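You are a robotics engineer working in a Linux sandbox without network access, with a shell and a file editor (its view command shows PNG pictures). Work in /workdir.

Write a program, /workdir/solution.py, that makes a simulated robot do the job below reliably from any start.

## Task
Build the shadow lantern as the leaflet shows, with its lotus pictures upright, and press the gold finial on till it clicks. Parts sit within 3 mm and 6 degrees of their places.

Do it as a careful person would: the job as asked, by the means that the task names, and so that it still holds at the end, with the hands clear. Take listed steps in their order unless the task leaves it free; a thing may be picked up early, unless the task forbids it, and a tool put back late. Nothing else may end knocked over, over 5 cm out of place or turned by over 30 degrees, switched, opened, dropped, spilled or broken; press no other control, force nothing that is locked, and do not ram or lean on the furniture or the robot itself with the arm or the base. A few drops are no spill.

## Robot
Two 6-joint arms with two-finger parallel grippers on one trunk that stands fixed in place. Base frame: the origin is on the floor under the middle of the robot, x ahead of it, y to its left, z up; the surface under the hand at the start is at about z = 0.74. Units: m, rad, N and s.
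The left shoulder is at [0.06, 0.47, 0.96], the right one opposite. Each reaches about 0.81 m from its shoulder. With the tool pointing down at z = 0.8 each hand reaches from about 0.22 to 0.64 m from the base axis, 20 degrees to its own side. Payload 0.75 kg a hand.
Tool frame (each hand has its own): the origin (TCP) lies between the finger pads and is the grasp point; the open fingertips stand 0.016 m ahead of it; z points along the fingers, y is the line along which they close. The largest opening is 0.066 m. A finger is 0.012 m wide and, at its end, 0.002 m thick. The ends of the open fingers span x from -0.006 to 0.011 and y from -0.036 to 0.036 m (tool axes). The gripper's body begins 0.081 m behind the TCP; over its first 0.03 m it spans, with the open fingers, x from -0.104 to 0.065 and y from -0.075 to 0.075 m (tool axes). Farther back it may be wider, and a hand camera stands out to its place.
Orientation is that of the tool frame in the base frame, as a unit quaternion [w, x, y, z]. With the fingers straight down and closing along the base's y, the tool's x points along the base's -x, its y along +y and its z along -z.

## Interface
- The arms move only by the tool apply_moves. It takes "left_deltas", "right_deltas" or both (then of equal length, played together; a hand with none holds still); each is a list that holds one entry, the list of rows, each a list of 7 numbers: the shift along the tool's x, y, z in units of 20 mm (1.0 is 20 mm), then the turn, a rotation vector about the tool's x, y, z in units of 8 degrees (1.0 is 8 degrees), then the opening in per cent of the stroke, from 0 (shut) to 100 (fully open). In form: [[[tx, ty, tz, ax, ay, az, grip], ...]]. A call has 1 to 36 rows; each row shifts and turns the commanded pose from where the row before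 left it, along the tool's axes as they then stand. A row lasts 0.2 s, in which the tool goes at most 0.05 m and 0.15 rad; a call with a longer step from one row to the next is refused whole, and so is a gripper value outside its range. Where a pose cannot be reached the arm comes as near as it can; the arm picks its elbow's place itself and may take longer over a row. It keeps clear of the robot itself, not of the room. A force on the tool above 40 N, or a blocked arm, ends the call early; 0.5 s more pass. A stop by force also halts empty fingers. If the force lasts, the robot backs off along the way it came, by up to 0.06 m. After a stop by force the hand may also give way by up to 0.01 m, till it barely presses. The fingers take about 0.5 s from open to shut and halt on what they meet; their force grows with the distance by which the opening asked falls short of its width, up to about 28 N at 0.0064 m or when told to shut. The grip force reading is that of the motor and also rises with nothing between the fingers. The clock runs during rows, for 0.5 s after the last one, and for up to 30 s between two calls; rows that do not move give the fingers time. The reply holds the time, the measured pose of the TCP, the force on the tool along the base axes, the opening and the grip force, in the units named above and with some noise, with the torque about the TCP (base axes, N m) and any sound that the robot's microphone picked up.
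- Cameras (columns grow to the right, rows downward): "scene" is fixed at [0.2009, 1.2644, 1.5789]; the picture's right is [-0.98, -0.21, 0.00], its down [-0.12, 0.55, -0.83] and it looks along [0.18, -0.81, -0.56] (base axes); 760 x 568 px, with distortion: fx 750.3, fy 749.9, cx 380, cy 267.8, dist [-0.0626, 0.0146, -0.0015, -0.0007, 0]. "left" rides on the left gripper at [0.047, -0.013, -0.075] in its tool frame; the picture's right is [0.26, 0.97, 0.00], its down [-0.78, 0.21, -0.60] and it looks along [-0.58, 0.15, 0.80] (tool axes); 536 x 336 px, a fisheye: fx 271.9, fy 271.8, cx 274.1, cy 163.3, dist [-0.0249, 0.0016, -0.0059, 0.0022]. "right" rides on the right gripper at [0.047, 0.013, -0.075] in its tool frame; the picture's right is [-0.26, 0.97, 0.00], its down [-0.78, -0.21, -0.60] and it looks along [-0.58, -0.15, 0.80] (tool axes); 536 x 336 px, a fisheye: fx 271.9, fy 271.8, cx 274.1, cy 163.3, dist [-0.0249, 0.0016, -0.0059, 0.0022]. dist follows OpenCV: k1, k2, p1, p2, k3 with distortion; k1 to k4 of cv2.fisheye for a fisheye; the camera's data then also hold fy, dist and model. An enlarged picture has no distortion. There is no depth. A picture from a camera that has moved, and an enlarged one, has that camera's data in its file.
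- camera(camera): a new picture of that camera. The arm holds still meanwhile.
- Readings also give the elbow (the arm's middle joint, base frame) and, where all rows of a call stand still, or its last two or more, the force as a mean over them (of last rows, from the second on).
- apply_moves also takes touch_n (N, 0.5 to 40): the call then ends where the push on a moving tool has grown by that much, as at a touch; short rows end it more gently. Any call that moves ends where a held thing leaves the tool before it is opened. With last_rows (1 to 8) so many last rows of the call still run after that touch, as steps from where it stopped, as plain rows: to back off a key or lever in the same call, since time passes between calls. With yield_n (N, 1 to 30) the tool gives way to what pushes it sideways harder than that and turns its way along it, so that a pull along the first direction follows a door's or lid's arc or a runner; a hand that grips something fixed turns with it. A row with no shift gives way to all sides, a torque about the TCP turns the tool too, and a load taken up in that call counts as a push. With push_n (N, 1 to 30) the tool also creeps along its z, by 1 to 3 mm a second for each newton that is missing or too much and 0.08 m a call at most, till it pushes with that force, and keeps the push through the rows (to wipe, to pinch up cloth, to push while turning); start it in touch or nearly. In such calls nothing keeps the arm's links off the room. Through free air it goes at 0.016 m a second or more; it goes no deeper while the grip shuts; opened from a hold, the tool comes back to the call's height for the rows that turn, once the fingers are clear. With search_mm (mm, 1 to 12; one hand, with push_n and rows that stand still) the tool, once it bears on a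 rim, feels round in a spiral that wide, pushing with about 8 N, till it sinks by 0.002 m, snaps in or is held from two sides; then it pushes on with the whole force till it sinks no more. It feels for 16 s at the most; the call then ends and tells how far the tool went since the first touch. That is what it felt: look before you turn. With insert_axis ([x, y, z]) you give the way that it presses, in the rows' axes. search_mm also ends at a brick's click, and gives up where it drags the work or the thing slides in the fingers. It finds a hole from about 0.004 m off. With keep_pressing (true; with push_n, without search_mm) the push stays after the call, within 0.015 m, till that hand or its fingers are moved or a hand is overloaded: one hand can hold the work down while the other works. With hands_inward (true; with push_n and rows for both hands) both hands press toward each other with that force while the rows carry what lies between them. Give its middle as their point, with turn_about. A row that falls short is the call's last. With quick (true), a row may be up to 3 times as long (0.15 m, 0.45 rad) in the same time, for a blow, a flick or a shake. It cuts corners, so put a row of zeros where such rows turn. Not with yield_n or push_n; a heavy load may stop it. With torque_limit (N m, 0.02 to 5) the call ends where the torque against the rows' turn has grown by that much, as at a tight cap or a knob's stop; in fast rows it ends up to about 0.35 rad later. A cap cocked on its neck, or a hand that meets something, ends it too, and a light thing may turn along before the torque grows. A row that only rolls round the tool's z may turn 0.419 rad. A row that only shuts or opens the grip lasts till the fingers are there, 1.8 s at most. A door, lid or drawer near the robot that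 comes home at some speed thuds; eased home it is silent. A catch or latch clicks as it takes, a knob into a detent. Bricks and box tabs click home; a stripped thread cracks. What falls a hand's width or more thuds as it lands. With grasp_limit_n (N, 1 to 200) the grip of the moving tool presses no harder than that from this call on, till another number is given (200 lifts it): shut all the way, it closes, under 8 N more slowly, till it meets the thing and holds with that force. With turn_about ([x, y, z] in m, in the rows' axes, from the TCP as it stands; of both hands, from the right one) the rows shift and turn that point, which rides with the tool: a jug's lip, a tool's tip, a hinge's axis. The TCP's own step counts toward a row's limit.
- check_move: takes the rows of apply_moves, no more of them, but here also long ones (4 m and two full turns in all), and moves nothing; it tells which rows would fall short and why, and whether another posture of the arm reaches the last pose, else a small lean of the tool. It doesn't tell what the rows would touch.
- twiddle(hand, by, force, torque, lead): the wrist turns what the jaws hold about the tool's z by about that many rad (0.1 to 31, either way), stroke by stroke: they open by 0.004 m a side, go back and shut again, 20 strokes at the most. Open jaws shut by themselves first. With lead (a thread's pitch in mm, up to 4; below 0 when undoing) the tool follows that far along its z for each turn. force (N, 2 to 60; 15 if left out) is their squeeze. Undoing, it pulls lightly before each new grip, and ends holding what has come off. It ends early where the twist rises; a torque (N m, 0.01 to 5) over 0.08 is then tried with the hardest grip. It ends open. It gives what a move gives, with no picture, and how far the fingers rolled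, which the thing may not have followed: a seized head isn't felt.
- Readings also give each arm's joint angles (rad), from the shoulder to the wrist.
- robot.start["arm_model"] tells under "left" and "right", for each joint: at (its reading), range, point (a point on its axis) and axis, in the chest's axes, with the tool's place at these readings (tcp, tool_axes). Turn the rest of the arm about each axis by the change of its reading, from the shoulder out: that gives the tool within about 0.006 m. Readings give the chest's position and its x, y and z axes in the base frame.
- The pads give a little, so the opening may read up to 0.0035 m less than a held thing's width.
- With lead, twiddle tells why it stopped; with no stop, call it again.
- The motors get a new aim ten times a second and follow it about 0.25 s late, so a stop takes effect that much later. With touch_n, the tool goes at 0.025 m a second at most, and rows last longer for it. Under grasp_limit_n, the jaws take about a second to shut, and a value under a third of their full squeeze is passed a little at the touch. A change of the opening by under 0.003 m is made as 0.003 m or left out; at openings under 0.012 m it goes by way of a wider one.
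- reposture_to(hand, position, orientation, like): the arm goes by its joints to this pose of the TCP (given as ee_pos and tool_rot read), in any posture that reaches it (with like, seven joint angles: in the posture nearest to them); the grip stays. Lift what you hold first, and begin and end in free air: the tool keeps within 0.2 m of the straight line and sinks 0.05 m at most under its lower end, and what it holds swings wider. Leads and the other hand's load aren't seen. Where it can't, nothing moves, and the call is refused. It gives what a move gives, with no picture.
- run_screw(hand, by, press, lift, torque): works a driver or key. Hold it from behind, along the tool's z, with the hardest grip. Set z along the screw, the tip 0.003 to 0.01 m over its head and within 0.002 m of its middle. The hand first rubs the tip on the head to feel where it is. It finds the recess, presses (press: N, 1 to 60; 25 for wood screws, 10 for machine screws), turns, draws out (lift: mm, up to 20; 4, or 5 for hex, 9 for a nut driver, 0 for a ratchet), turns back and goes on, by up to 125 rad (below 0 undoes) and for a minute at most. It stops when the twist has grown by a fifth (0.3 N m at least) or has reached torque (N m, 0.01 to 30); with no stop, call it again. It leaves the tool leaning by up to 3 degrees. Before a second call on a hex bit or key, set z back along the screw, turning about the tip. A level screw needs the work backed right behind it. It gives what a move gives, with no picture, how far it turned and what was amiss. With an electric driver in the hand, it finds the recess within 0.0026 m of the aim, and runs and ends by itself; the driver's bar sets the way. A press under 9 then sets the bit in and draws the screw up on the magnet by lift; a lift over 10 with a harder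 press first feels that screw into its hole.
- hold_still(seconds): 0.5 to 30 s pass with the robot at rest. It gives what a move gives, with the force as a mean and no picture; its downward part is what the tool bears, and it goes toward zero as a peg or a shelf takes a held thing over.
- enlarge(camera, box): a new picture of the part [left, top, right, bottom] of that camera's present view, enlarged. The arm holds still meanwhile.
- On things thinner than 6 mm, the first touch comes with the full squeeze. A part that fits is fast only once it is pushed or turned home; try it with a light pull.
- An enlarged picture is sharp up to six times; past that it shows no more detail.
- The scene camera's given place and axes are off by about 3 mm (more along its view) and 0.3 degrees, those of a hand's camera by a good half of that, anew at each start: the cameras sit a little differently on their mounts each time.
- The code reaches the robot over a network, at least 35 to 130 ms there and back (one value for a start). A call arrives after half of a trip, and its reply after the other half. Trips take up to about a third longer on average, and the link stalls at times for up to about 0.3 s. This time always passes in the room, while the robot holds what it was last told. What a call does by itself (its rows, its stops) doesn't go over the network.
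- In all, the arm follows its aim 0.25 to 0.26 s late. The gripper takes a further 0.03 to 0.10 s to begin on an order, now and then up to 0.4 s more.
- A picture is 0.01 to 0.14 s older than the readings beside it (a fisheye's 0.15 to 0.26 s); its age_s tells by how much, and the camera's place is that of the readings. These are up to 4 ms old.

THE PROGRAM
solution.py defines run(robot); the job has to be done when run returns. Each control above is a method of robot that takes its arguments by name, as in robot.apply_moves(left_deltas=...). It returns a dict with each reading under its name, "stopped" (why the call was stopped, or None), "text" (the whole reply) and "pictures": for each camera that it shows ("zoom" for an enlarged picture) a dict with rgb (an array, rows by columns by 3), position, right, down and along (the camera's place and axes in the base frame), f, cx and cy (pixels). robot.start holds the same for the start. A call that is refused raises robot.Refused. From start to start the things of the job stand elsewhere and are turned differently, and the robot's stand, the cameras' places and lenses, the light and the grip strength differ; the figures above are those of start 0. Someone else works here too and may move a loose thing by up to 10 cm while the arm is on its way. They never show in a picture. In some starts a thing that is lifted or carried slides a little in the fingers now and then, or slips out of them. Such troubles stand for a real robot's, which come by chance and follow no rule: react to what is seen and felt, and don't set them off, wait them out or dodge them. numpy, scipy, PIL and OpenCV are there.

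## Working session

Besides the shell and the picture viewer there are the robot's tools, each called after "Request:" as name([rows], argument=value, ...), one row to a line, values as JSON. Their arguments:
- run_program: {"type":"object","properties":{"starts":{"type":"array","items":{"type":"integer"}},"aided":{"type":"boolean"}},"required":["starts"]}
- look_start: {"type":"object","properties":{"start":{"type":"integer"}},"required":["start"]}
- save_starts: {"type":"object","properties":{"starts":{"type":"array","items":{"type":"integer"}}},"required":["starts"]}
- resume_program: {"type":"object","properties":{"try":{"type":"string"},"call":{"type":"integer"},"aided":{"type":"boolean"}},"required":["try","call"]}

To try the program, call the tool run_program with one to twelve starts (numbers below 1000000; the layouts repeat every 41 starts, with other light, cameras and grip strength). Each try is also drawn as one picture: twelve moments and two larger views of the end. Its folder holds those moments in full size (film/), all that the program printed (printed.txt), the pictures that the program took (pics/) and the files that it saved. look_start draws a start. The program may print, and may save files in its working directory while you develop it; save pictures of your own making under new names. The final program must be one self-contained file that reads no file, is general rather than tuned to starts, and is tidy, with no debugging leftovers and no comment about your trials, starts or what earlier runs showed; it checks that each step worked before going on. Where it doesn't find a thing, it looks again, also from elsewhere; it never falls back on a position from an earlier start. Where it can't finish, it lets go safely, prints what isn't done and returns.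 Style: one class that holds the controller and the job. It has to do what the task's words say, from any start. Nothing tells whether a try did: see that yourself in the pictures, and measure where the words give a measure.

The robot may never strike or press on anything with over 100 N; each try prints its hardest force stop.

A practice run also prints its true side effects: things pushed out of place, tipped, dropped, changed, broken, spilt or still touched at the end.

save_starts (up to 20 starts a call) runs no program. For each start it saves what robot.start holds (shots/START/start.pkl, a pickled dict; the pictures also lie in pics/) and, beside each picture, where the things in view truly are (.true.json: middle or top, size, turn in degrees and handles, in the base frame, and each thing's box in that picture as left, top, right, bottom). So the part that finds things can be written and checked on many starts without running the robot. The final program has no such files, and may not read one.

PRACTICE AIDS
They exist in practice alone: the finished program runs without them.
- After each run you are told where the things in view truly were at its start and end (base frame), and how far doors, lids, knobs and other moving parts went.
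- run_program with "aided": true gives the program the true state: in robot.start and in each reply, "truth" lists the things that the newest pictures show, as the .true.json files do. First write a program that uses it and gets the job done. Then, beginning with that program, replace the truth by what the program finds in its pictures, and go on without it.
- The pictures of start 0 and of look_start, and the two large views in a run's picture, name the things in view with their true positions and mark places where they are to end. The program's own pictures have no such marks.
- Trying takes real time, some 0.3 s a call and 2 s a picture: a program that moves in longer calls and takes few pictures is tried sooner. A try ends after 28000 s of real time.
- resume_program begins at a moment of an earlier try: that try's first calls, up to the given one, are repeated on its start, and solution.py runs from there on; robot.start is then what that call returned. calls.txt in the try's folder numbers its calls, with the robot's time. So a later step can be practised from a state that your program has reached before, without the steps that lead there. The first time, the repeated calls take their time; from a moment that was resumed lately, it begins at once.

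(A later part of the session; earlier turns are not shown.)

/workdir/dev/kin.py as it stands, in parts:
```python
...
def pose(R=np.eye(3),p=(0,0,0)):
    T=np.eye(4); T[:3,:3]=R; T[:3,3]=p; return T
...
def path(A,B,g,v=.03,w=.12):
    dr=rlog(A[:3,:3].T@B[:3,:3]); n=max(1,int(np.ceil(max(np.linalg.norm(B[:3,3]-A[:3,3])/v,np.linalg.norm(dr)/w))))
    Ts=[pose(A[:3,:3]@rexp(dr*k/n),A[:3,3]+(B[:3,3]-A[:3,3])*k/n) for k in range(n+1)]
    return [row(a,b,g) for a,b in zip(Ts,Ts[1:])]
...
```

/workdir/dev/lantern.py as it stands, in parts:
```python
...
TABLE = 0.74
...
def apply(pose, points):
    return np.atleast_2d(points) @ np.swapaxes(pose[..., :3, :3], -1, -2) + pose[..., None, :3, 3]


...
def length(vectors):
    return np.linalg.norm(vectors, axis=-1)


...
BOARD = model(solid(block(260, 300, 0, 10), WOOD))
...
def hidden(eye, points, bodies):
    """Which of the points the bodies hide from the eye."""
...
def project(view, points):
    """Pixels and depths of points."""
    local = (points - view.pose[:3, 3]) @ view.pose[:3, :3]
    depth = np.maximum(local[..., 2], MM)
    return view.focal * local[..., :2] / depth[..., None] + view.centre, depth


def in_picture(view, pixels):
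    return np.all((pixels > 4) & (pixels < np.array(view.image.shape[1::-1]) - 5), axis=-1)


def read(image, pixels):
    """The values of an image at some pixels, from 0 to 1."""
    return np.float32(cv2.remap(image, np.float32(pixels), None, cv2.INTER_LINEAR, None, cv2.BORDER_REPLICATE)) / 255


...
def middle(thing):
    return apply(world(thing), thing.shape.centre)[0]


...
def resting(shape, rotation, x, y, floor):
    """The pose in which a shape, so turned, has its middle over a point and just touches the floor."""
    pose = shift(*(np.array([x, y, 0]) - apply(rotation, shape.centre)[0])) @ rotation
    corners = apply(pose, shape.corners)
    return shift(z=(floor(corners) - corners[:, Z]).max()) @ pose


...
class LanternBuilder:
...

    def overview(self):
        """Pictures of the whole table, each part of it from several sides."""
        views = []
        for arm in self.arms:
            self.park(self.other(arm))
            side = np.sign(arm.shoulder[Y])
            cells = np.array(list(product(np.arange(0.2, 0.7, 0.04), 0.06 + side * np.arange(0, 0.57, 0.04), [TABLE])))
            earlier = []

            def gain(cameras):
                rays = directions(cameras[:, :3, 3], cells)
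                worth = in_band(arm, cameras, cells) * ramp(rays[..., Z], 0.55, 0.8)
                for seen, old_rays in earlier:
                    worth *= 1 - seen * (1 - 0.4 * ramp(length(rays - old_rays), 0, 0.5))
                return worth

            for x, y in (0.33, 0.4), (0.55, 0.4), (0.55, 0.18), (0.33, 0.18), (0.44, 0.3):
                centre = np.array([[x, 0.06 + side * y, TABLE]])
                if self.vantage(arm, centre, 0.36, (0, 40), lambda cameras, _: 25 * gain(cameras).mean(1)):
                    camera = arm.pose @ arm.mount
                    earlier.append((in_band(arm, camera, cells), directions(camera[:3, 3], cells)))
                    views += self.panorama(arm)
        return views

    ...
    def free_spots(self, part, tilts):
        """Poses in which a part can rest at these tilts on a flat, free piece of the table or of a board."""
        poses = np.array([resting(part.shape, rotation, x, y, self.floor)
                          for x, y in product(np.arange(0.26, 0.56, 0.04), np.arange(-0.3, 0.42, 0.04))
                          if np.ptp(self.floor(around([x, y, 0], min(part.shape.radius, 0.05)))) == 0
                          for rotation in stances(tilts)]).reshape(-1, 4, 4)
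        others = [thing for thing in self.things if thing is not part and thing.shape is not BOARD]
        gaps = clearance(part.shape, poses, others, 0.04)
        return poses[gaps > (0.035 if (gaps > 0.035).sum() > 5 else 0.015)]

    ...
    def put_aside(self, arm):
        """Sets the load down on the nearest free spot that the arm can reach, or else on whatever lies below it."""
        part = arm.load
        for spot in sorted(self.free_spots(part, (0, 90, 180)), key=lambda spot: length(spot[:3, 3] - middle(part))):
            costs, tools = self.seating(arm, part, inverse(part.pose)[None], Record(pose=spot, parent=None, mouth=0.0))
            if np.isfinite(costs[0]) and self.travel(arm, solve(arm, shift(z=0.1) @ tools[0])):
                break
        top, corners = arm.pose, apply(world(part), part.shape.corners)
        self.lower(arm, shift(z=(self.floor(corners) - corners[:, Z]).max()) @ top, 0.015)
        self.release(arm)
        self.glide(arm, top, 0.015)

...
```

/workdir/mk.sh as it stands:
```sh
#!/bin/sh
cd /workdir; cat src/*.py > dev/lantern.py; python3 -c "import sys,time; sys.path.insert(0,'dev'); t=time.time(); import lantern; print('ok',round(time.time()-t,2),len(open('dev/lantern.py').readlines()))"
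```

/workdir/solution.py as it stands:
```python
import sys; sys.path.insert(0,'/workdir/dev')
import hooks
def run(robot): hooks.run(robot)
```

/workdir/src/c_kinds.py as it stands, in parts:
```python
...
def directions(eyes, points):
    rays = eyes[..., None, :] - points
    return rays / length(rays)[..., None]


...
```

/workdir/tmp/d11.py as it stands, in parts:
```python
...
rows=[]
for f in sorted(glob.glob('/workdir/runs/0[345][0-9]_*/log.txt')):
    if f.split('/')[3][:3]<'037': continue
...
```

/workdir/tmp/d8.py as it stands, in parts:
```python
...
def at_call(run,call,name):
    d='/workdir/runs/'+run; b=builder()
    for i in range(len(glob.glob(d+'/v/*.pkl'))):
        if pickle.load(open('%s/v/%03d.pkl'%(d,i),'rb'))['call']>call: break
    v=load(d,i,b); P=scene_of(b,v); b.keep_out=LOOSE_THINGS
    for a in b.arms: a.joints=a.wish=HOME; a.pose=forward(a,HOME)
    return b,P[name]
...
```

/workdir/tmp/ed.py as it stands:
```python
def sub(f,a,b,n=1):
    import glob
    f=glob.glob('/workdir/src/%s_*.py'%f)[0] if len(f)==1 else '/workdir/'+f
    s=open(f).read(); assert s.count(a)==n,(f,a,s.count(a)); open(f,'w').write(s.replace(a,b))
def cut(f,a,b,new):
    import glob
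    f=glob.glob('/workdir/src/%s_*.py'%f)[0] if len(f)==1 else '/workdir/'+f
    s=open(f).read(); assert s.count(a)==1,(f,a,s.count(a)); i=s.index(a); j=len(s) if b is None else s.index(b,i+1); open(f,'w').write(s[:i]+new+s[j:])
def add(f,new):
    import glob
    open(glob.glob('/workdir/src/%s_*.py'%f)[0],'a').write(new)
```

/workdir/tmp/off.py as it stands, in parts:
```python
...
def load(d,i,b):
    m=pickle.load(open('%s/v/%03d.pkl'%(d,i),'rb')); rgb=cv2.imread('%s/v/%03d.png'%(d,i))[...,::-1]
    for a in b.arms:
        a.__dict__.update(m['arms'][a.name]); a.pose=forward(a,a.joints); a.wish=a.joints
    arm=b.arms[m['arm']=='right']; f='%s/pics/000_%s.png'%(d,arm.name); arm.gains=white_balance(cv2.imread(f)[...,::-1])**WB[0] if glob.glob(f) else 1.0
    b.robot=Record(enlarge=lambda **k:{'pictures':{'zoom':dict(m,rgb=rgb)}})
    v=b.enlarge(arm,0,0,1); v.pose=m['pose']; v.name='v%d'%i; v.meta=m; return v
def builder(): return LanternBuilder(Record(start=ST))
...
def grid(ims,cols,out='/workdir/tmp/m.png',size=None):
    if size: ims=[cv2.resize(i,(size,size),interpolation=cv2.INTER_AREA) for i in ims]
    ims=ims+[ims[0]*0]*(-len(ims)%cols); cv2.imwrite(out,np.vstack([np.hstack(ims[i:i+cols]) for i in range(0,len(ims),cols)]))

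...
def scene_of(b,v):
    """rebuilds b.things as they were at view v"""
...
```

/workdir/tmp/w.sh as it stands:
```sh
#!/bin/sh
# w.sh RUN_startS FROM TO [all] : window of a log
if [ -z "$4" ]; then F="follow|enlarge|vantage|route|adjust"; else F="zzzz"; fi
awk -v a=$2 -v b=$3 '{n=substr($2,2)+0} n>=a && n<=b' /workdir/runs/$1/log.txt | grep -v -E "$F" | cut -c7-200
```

```bash
cd /workdir/tmp && cat > d12.py <<'EOF'
from off import *
import os,json
R={}
for d in sorted(glob.glob('/workdir/runs/0[345]*_start*')):
    if len(glob.glob(d+'/v/*.pkl'))>45 and os.path.exists(d+'/log.txt') and d.split('/')[-1][:3]>='037' and 'overview' in open(d+'/log.txt').read(): R[int(d.split('start')[1])%41]=d
print(sorted(R))
ims=[]; xs=np.arange(.12,.40,.002); ys=np.arange(.6,-.44,-.002)
P=np.stack(np.meshgrid(ys,xs[::-1]),-1)[...,::-1]; P=np.concatenate([P,np.full(P.shape[:2]+(1,),TABLE)],-1)
for k,d in sorted(R.items()):
    b=builder(); acc=np.zeros(P.shape); w=np.zeros(P.shape[:2])+1e-9
    for i in range(18,38):
        v=load(d,i,b); px,dep=project(v,P); ok=in_picture(v,px)&(dep>.05)
        ok[ok]=~hidden(v.pose[:3,3],P[ok],v.blockers); s=directions(v.pose[:3,3],P.reshape(-1,3))[:,2].reshape(ok.shape)**30*ok
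        acc+=read(v.image,px)*s[...,None]; w+=s
    im=np.uint8(255*acc/w[...,None])[...,::-1].copy(); bx=scene_of(b,v)['base'].pose[0,3]
    for x,c in((.2,(255,0,0)),(.26,(0,0,255)),(.3,(0,255,0))): r=int((xs[-1]-x)/.002); im[r,::6]=c; im[r,1::6]=c
    cv2.putText(im,'%d base %.0f'%(k,bx*1e3),(3,14),0,.5,(0,255,255),2); ims.append(im)
grid(ims,3)
EOF
OMP_NUM_THREADS=1 python3 d12.py
```

```text
[0, 1, 2, 3, 4, 5, 6, 7, 8, 9, 10, 11, 13, 14, 15, 16, 17, 18, 19, 20, 21, 22, 23, 24, 25, 26, 28, 29, 30, 31, 32, 33, 34, 35, 36, 37, 38, 39, 40]
```

View /workdir/tmp/m.png

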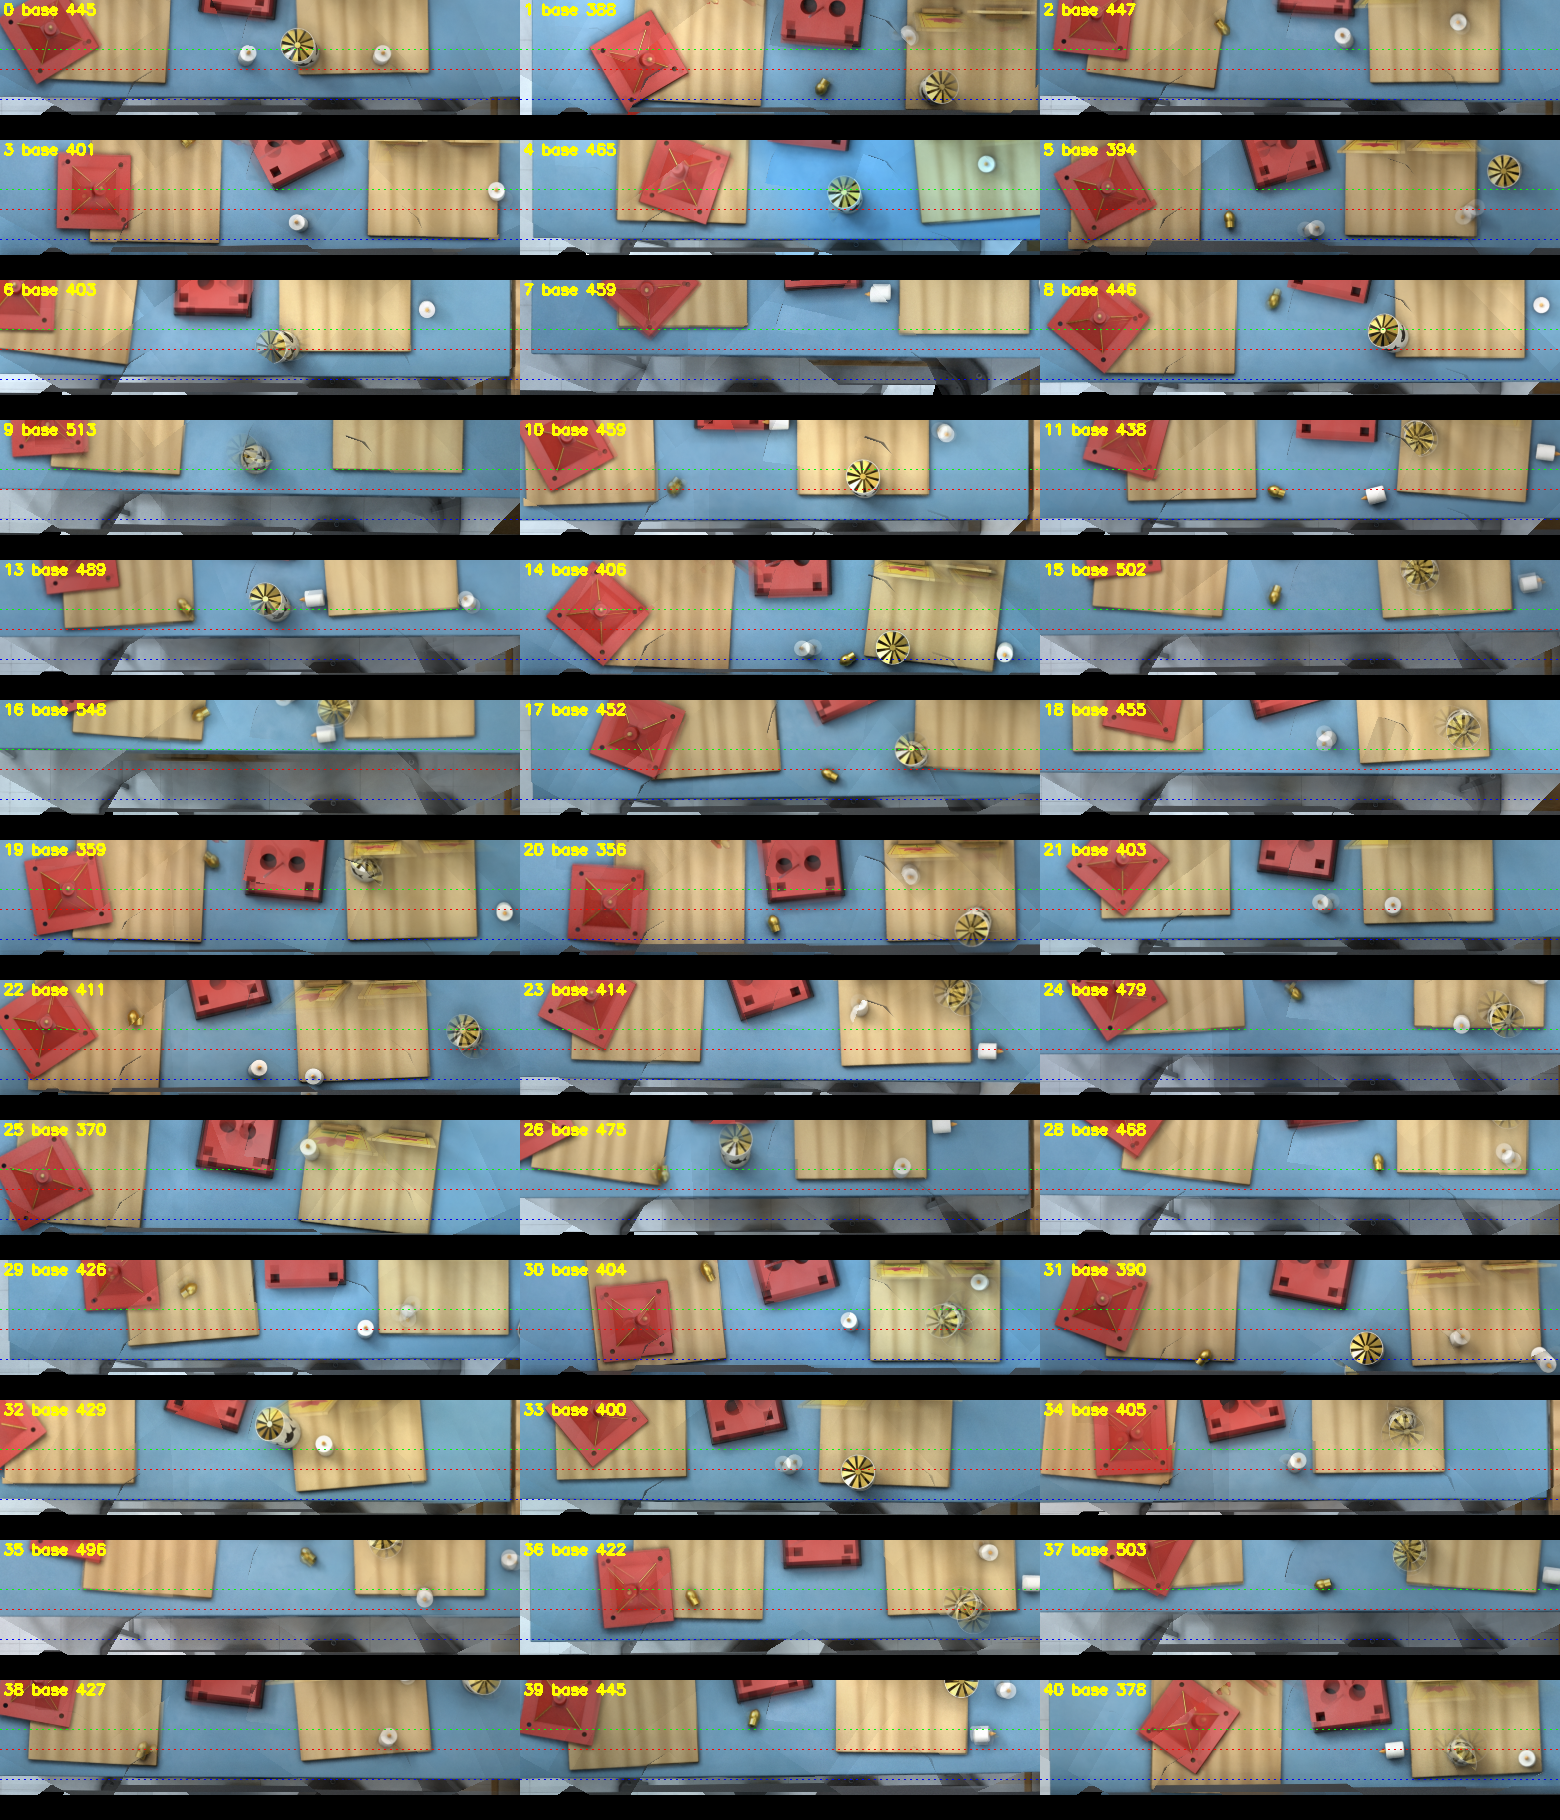

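```bash
cd /workdir && tmp/w.sh 054_start307 148 210 all | grep -v "follow\|enlarge" | cut -c1-190 | head -70
```

```text
#148  DROP drum 1 [ 301.5 -267.7  842.5] tilt 113
#151   synchronise right -> None aim-read [  3.  -20.2   9.2   1.4   2.6   7.4] 
#151  PRINT Trying again, since the right arm was halted: the drum 1 has slipped out.
#151   > recover
#156     route right [0.0, -0.6, 1.85, 0.0, 1.6, 0.0] -> None  
#156     route right [0.0, -0.6, 1.85, 0.0, 1.6, 0.0] -> None  
#156    ! relocate RuntimeError the right arm has no free way
#156   ! recover RuntimeError the right arm has no free way
#156  ! recover RuntimeError the right arm has no free way
#156  PRINT Trying again, since the right arm has no free way.
#156   > recover
#160     route right [0.0, -0.6, 1.85, 0.0, 1.6, 0.0] -> None  
#160     route right [0.0, -0.6, 1.85, 0.0, 1.6, 0.0] -> None  
#160    ! relocate RuntimeError the right arm has no free way
#160   ! recover RuntimeError the right arm has no free way
#160  ! recover RuntimeError the right arm has no free way
#160  PRINT Trying again, since the right arm has no free way.
#160   > recover
#164     route right [0.0, -0.6, 1.85, 0.0, 1.6, 0.0] -> None  
#164     route right [0.0, -0.6, 1.85, 0.0, 1.6, 0.0] -> None  
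#164    ! relocate RuntimeError the right arm has no free way
#164   ! recover RuntimeError the right arm has no free way
#164  ! recover RuntimeError the right arm has no free way
#164  PRINT Trying again, since the right arm has no free way.
#164   > recover
#168     route right [0.0, -0.6, 1.85, 0.0, 1.6, 0.0] -> None  
#168     route right [0.0, -0.6, 1.85, 0.0, 1.6, 0.0] -> None  
#168    ! relocate RuntimeError the right arm has no free way
#168   ! recover RuntimeError the right arm has no free way
#168  ! recover RuntimeError the right arm has no free way
#168  PRINT Trying again, since the right arm has no free way.
#168   > recover
#172     route right [0.0, -0.6, 1.85, 0.0, 1.6, 0.0] -> None  
#172     route right [0.0, -0.6, 1.85, 0.0, 1.6, 0.0] -> None  
#172    ! relocate RuntimeError the right arm has no free way
#172   ! recover RuntimeError the right arm has no free way
#172  ! recover RuntimeError the right arm has no free way
#172  PRINT Trying again, since the right arm has no free way.
#172   > recover
#176     route right [0.0, -0.6, 1.85, 0.0, 1.6, 0.0] -> None  
#176     route right [0.0, -0.6, 1.85, 0.0, 1.6, 0.0] -> None  
#176    ! relocate RuntimeError the right arm has no free way
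#176   ! recover RuntimeError the right arm has no free way
#176  ! recover RuntimeError the right arm has no free way
#176  PRINT Trying again, since the right arm has no free way.
#176   > recover
#180     route right [0.0, -0.6, 1.85, 0.0, 1.6, 0.0] -> None  
#180     route right [0.0, -0.6, 1.85, 0.0, 1.6, 0.0] -> None  
#180    ! relocate RuntimeError the right arm has no free way
#180   ! recover RuntimeError the right arm has no free way
#180  ! recover RuntimeError the right arm has no free way
#180  PRINT Trying again, since the right arm has no free way.
#180   > recover
#184     route right [0.0, -0.6, 1.85, 0.0, 1.6, 0.0] -> None  
#184     route right [0.0, -0.6, 1.85, 0.0, 1.6, 0.0] -> None  
#184    ! relocate RuntimeError the right arm has no free way
#184   ! recover RuntimeError the right arm has no free way
#184  ! recover RuntimeError the right arm has no free way
#184  PRINT Trying again, since the right arm has no free way.
#184   > recover
#188     route right [0.0, -0.6, 1.85, 0.0, 1.6, 0.0] -> None  
#188     route right [0.0, -0.6, 1.85, 0.0, 1.6, 0.0] -> None  
#188    ! relocate RuntimeError the right arm has no free way
#188   ! recover RuntimeError the right arm has no free way
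#188  ! recover RuntimeError the right arm has no free way
#188  PRINT Trying again, since the right arm has no free way.
#188   > recover
#192     route right [0.0, -0.6, 1.85, 0.0, 1.6, 0.0] -> None  
#192     route right [0.0, -0.6, 1.85, 0.0, 1.6, 0.0] -> None  
#192    ! relocate RuntimeError the right arm has no free way
```

```bash
cd /workdir && tmp/w.sh 054_start307 146 157 all | cut -c1-220 | head -30;  tmp/w.sh 054_start307 192 197 all | cut -c1-260 | tail -12; grep -n "^15[0-6]\b" runs/054_start307/calls.txt | cut -c1-300 | head
```

```text
#146   follow right a(4, 6) -> None dq [-2.7  4.1 -4.3  3.4 -5.6  2.4] e [-0.2 -0.2 -0.1] w 55.9 F [ 0.  -0.3 -3.1] +--++- 
#146  plan drum 1 drum -> rec cost 0.4 right drum tool z [-0.29, 0.41, -0.87] 
#146  READY drum 1 2
#146  route right [-0.03, 0.68, 2.58, 1.75, 1.52, 2.56] -> [[0.64, -0.15, 1.87, -0.08, 1.27, 0.17],[-0.03, 0.68, 2.58, 1.75, 1.52, 2.56]]  
#148  follow right a(48, 6) -> None dq [ 2.5  3.8  1.5  2.9  4.2 -3.2] e [ 0.2 -0.7 -0.1] w 55.9 F [ 1.5  0.4 -0.1] -+++++ 
#148  DROP drum 1 [ 301.5 -267.7  842.5] tilt 113
#151   synchronise right -> None aim-read [  3.  -20.2   9.2   1.4   2.6   7.4] 
#151  ! follow RuntimeError the right arm was halted: the drum 1 has slipped out
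#151  PRINT Trying again, since the right arm was halted: the drum 1 has slipped out.
#151   > recover
#152    follow left [] -> None dq [5.9 3.  0.1 2.6 7.8 0.3] e [-2.1  0.8  0.2] w 65.9 F [ 0.  -0.4 -1.5] +-+-++ 
#153    follow left [[0.0, -0.6, 1.85, -0.0, 1.6, 0.0]] -> None dq [5.9 3.  0.1 2.6 7.8 0.3] e [-2.1  0.8  0.2] w 65.9 F [0.4 1.  1.4] +-+-++ 
#154    follow right [] -> None dq [-1.3 -1.3  3.8  1.4  0.2  1.4] e [-1.   0.3  0.3] w 0.0 F [ 0.5 -0.4 -5. ] -+++++ 
#155    follow right [] -> None dq [-1.3 -1.7  4.3  1.4  0.2  1.4] e [-1.1  0.3  0.4] w 12.2 F [ 1.3 -0.5 -4.8] -+++++ 
#156    follow right [[-0.04, 0.65, 2.59, 1.75, 1.51, 2.59]] -> None dq [ 0.1 -0.8  4.6  3.2 -0.   3.2] e [-0.7 -0.1  0.1] w 12.2 F [1.2 0.3 2.2] -+++++ 
#156     route right [0.0, -0.6, 1.85, 0.0, 1.6, 0.0] -> None  
#156     route right [0.0, -0.6, 1.85, 0.0, 1.6, 0.0] -> None  
#156    ! relocate RuntimeError the right arm has no free way
#156   ! recover RuntimeError the right arm has no free way
#156  ! recover RuntimeError the right arm has no free way
#156  PRINT Trying again, since the right arm has no free way.
#156   > recover
#157    follow left [] -> None dq [ 5.9  2.9 -0.3  2.6  8.2  0.3] e [-2.1  0.8  0.3] w 65.9 F [ 0.4 -0.5  0.1] +-+-++ 
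#192  PRINT Trying again, since the right arm has no free way.
#192 ! install LookupError the drum 1 could not be put in its place
#192 PRINT GAVE UP the drum 1 could not be put in its place
#192 > install drum
#192  > search drum 1
#193    follow right [] -> None dq [4.9 2.8 7.4 1.5 2.8 5.3] e [-1.4 -1.1 -0.1] w 65.6 F [ 0.4  1.  -0.4] -+++++ 
#193    route right [0.11, -0.0, 2.01, 0.49, 1.13, 2.58] -> [[0.11, -0.08, 1.85, 0.46, 1.33, 2.7],[0.11, -0.04, 1.95, 0.48, 1.22, 2.63]]  
#194    follow right a(23, 6) -> None dq [-1.   3.6 -0.8 -0.2 -1.4 -3. ] e [-0.1  0.4 -1. ] w 65.6 F [0.6 0.6 2.1] -+++-- 
#194   vantage right a(5, 3) -> True  
#195   enlarge right 185 -> v59 f 520 
#197    follow right a(36, 6) -> None dq [-1.   2.6 16.   2.8  0.9 -3.1] e [ 0.5 -5.1 -2.6] w 65.6 F [-0.1 -4.2  0.1] +++-+- 
#197   vantage right a(5, 3) -> True  
150:150 359.8 s apply_moves
151:151 360.6 s reposture_to
152:152 361.8 s apply_moves
153:153 362.8 s apply_moves
154:154 364.0 s apply_moves
155:155 365.1 s apply_moves
156:156 366.1 s apply_moves
```

```bash
cd /workdir/tmp && cat > e31.py <<'EOF'
from ed import *
sub('f','''        """Poses in which a part can rest at these tilts on a flat, free piece of the table or of a board."""
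''','''        """Poses in which a part can rest at these tilts on a flat, free piece of the table or of a board. The table
        is known to reach as near to the robot as the boards did at first."""
        edge = min(apply(board.found, BOARD.corners)[:, X].min() for board in self.things if board.shape is BOARD)
''')
sub('f','product(np.arange(0.26, 0.56, 0.04), np.arange(-0.3, 0.42, 0.04))','product(np.arange(max(edge + 0.025, 0.26), 0.58, 0.04), np.arange(-0.3, 0.42, 0.04))')
sub('g','''        """Sets the load down on the nearest free spot that the arm can reach, or else on whatever lies below it."""
        part = arm.load
        for spot in sorted(self.free_spots(part, (0, 90, 180)), key=lambda spot: length(spot[:3, 3] - middle(part))):
''','''        """Sets the load down on the nearest free spot that the arm can reach, upright if it can, or else on whatever
        lies below it."""
        part = arm.load
        spots = self.free_spots(part, (0, 90, 180))
        for spot in spots[np.argsort(length(spots[:, :3, 3] - middle(part)) - spots[:, Z, Z])]:
''')
EOF
python3 e31.py && cd .. && ./mk.sh && awk 'length>120' dev/lantern.py; cd tmp; cat t2.py | head -60; grep -n found fake.py t2.py mc2.py
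```

```text
ok 0.33 1861
                          for x, y in product(np.arange(max(edge + 0.025, 0.26), 0.58, 0.04), np.arange(-0.3, 0.42, 0.04))
from fake import *
def diag(b,part,seat):
    tools=(world(part)@part.kind.turns)[:,None]@part.kind.grasps; K=len(part.kind.grasps)
    print('  ',part.name,(middle(part)*1e3).round(),'axis',part.pose[:3,2].round(2).tolist(),'near',[(t.name,round(clearance(part.shape,part.pose[None],[t],.1)[0]*1e3)) for t in b.things if t is not part and clearance(part.shape,part.pose[None],[t],.1)[0]<.07])
    for arm in b.arms:
        c=b.hold_costs(arm,part,world(part),tools); e=b.seating(arm,part,part.kind.grasps,seat)[0]
        flat=tools.reshape(-1,4,4); ok=np.isfinite(strain(solve(arm,flat))); hand=gripper(part.kind.thickness,opening(part.kind.thickness,3))
        g=clearance(hand,flat,b.obstacles(part),.012)
        print('    ',arm.name,'reach',ok.sum(),'clear',(g>MM).sum(),'both',(ok&(g>MM)).sum(),'best gap %.1f'%(g[ok].max(initial=-1)*1e3),'pick',c.min(0).round(1).tolist() if K<20 else np.isfinite(c).sum(),'seat',e.round(1).tolist() if K<20 else np.isfinite(e).sum())
def pp(o,s,part,seat):
    try: return o(s,part,seat)
    except RuntimeError: diag(s,part,seat); raise
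w('plan_pick',pp)
def vant(o,s,*a,**k): return False
B.look_round=lambda s,*a:[0]; B.sight_load=lambda *a:True
def reach(o,s,arm,q): s.follow(arm,[q])
w('reach',reach)
from multiprocessing import Pool
for h,s in Pool(2).imap(one,[int(k) for k in sys.argv[1:]] or list(TR)):
    t=' '.join(s).split('|')[1:]; print(h,*[x.replace('  ',' ') for x in t if any(y[1:2] in('t','T') or y[:3] in('HIT','LIM') or (y[0] in 'LR' and float(y.lstrip('LRht'))>4) for y in x.split()[1:])],sep='|',flush=True)
fake.py:12:            x=body(n[8:],BOARD,shift(*t['centre'][:2],TABLE)@R); b.things+=[x,body(n[8:13]+' rack',POST_RACK if 'post' in n else PANEL_RACK,parent=x)]; x.found=x.pose
```

```bash
cd /workdir/tmp && cat > e32.py <<'EOF'
from ed import *
sub('f','''        poses = np.array([resting(part.shape, rotation, x, y, self.floor)
                          for x, y in product(np.arange(max(edge + 0.025, 0.26), 0.58, 0.04), np.arange(-0.3, 0.42, 0.04))
''','''        places = product(np.arange(max(edge + 0.025, 0.26), 0.56, 0.04), np.arange(-0.3, 0.42, 0.04))
        poses = np.array([resting(part.shape, rotation, x, y, self.floor) for x, y in places
''')
EOF
python3 e32.py && cd .. && ./mk.sh && awk 'length>120' dev/lantern.py; cd tmp; time OMP_NUM_THREADS=1 python3 t2.py 2>&1 | tail -42 | cut -c1-170; cat mc2.py | head -50; python3 -c "
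import pickle; t=pickle.load(open('truths.pkl','rb')); print(type(t), list(t)[:50])"; sed -n 1,30p fake.py
```

```text
ok 0.35 1861
0 ok 508s cpu4
1 ok 483s cpu9
2 ok 484s cpu3
3 ok 500s cpu9
4 ok 522s cpu8| finia Lt5.5 Lt3.8 
5 ok 494s cpu4
6 ok 532s cpu9| tea l Rt3.5 Rt3.2 
7  "/workdir/dev/lantern.py", line 1423, in via_table
    spots = self.free_spots(part, (0, 90) if may_lie else [0])
  File "/workdir/dev/lantern.py", line 1410, in free_spots
    edge = min(apply(board.found, BOARD.corners)[:, X].min() for board in self.things if board.shape is BOARD)
ValueError: min() iterable argument is empty
 30s cpu0
8 ok 498s cpu4
9 ok 511s cpu4| panel Rh4.1 Rh3.4 L1.4 | panel R4.5 R3.6 
10 ok 533s cpu11| tea l Rt3.4 Rt3.3 | tea l L4.9 L4.5 
11 ok 522s cpu12| tea l Rt5.3 Rt7.4 | tea l Rt5.3 R4.3 | finia L5.0 L1.1
12 ok 550s cpu16| tea l Lt7.7 Lt5.4 | tea l Rt6.6 Rt5.8 
13 ok 538s cpu9| tea l Lt5.0 Lt4.6 | panel Rh6.6 Rh5.9 L4.2 
14 ok 525s cpu11| finia Rt4.3 Rt3.6 
15 ok 550s cpu8| tea l R5.0 R4.4 | draw DT9 | tea l Rt6.1 Rt5.0 
16 ok 535s cpu7| tea l Lt6.2 Lt5.7 | panel Rh5.2 Rh4.6 L2.8 
17 ok 535s cpu13| tea l Rt7.4 Rt7.2 | tea l L5.0 L3.2 
18 ok 537s cpu7| draw DT9 | tea l Rt4.0 Rt3.4 
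19 ok 522s cpu12| finia Lt7.1 Lt4.0 
20 ok 510s cpu9| finia Lt5.8 Lt4.6 
21 ok 507s cpu7| finia Lt5.7 Lt4.7 
22 ok 494s cpu4| panel R4.1 R3.1 
23 ok 544s cpu10| tea l Rt6.1 Rt5.0 | finia Lt8.2 Lt5.9 
24 ok 495s cpu7| panel Rh4.2 Rh3.6 L2.2 
25 ok 496s cpu4
26 ok 550s cpu8| tea l Rt4.2 Rt5.3 
28 ok 510s cpu3
29 ok 496s cpu4
from mc import *
CASES={'di':('drum',180),'dl':('drum',90),'du':('drum',0),'ro':('roof',147),'ru':('roof',0),'pl':('post',90),'ll':('tea light',90),'fl':('finial',90)}
def fallen(b,part,tilt,rng):
    others=[t for t in b.things if t is not part and t.shape is not BOARD]+[PLATFORM]; c=middle(part)[:2]; e=b.base.pose[:2,3]
    for _ in range(300):
        x,y=c+rng.uniform(0,1)*(e-c)+rng.normal(0,.05,2)
        P=resting(part.shape,turn(Z,rng.uniform(0,7))@turn(X,np.radians(tilt))@turn(Z,rng.integers(4)*np.pi/2),x,y,b.floor)
        if (tilt==147 or np.ptp(b.floor(apply(P,part.shape.corners)))==0) and clearance(part.shape,P[None],others,.04)[0]>.002: return P
def trial(a):
    k,case,seed=a; kind,tilt=CASES[case]; rng=np.random.default_rng([k,seed,tilt]); b=setup(k)
    ps=[p for p in b.parts if p.kind is KINDS[kind]]
    if not ps: return None
    stage(b,kind); part=ps[seed%len(ps)]; P=fallen(b,part,tilt,rng)
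    if P is None: return None
    part.pose,part.parent=P,None; seat=[s for s in b.seats if s.name==kind][seed%len(ps)]; b.cur=part; t=time.process_time()
    near=[(t.name,round(clearance(part.shape,P[None],[t],.1)[0]*1e3)) for t in b.things+[PLATFORM] if t is not part and t.shape is not BOARD and clearance(part.shape,P[None],[t],.1)[0]<.04]
    info='%s %s ax%s %s pick %s'%(a,(middle(part)*1e3).round().tolist(),P[:3,2].round(1).tolist(),near,b.pick_options(part).costs.min((1,2)))
    try:
        for _ in range(6):
            if b.advance(part,seat): break
        else: return case,'LOOP',info,b.say
    except (RuntimeError,LookupError) as e: return case,'FAIL '+str(e)[:20],info,b.say
    return case,'ok',info+' cpu%.0f'%(time.process_time()-t),b.say
if __name__=='__main__':
    from multiprocessing import Pool
    import collections
    n=int(sys.argv[2]); C=collections.Counter()
    for r in Pool(2).imap(trial,[(k,c,s) for c in sys.argv[1].split(',') for k in TR for s in range(n)]):
        if r:
            C[r[0],r[1][:4]]+=1
            if r[1]!='ok' or len(sys.argv)>3: print(r[1],r[2],' '.join(r[3][-9:]),flush=True)
    print(C)
<class 'dict'> [0, 1, 2, 3, 4, 5, 6, 7, 8, 9, 10, 11, 12, 13, 14, 15, 16, 17, 18, 19, 20, 21, 22, 23, 24, 25, 26, 28, 29]
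from off import *
import traceback
TR=pickle.load(open('/workdir/tmp/truths.pkl','rb'))
B=LanternBuilder
def setup(k):
    b=builder(); T=TR[k]; P=list(b.parts); b.things=[]; b.keep_out=LOOSE_THINGS
    for t in T:
        R=turn(Z,np.radians(t['yaw']))@turn(X,np.radians(t['tilt'])); n=t['name']
        def put(x): x.pose=shift(*t['centre'])@R@shift(*-x.shape.centre); b.things.append(x)
        if n=='lantern base': put(b.base); b.base.pose[2,3]=TABLE
        elif 'board' in n:
            x=body(n[8:],BOARD,shift(*t['centre'][:2],TABLE)@R); b.things+=[x,body(n[8:13]+' rack',POST_RACK if 'post' in n else PANEL_RACK,parent=x)]; x.found=x.pose
        elif 'leaflet' not in n:
            p=[p for p in P if p.name[:-2] in n]
            if p: put(p[0]); P.remove(p[0])
    for p in b.parts:
        if p.shape is PANEL and p not in P: attach(p,([x for x in b.things if x.name=='panel board']+[None])[0])
    for p in P: b.parts.remove(p); b.seats.remove([s for s in b.seats if s.kind is p.kind][0])
    b.things.append(body('leaflet',LEAFLET,shift(b.base.pose[0,3]+.255,b.base.pose[1,3],TABLE)@turn(Z,-np.pi/2)))
    for a in b.arms: a.joints=a.wish=a.aim=HOME; a.pose=forward(a,HOME); a.width=.066; a.push=0
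    b.reply={'text':'click'}; b.rows=0; b.say=[]
    return b
def follow(s,arm,path,pause=1,**o):
    s.rows+=len(path)+pause+2.5
    if len(path)>1:
        Q=np.array(path); _,fore,tool=links(arm,Q); ign=[arm]+[p for p in s.parts if p.parent is None and p is s.cur]+([s.cur] if s.cur.parent in s.arms else [])
        g=clearance(s.bodies(arm)[2].shape,tool,s.obstacles(*ign)+s.bodies(s.other(arm))).min()
        if g<0.0005: s.say.append('HIT%.0f(%s)'%(g*1e3,sys._getframe(2).f_code.co_name))
        if not np.isfinite(strain(Q)).all(): s.say.append('LIMIT(%s)'%sys._getframe(2).f_code.co_name)
    if len(path): arm.joints=arm.wish=arm.aim=np.array(path[-1]); arm.pose=forward(arm,arm.joints)
real	1m50.977s
user	3m35.826s
sys	0m1.488s
```

```bash
cd /workdir && cp dev/lantern.py solution.py && mkdir -p backup/055 && cp -r src solution.py backup/055/ && python3 -m pyflakes solution.py 2>&1 | head; grep -c "^class " solution.py
```

```text
python3.13: No module named pyflakes
1
```

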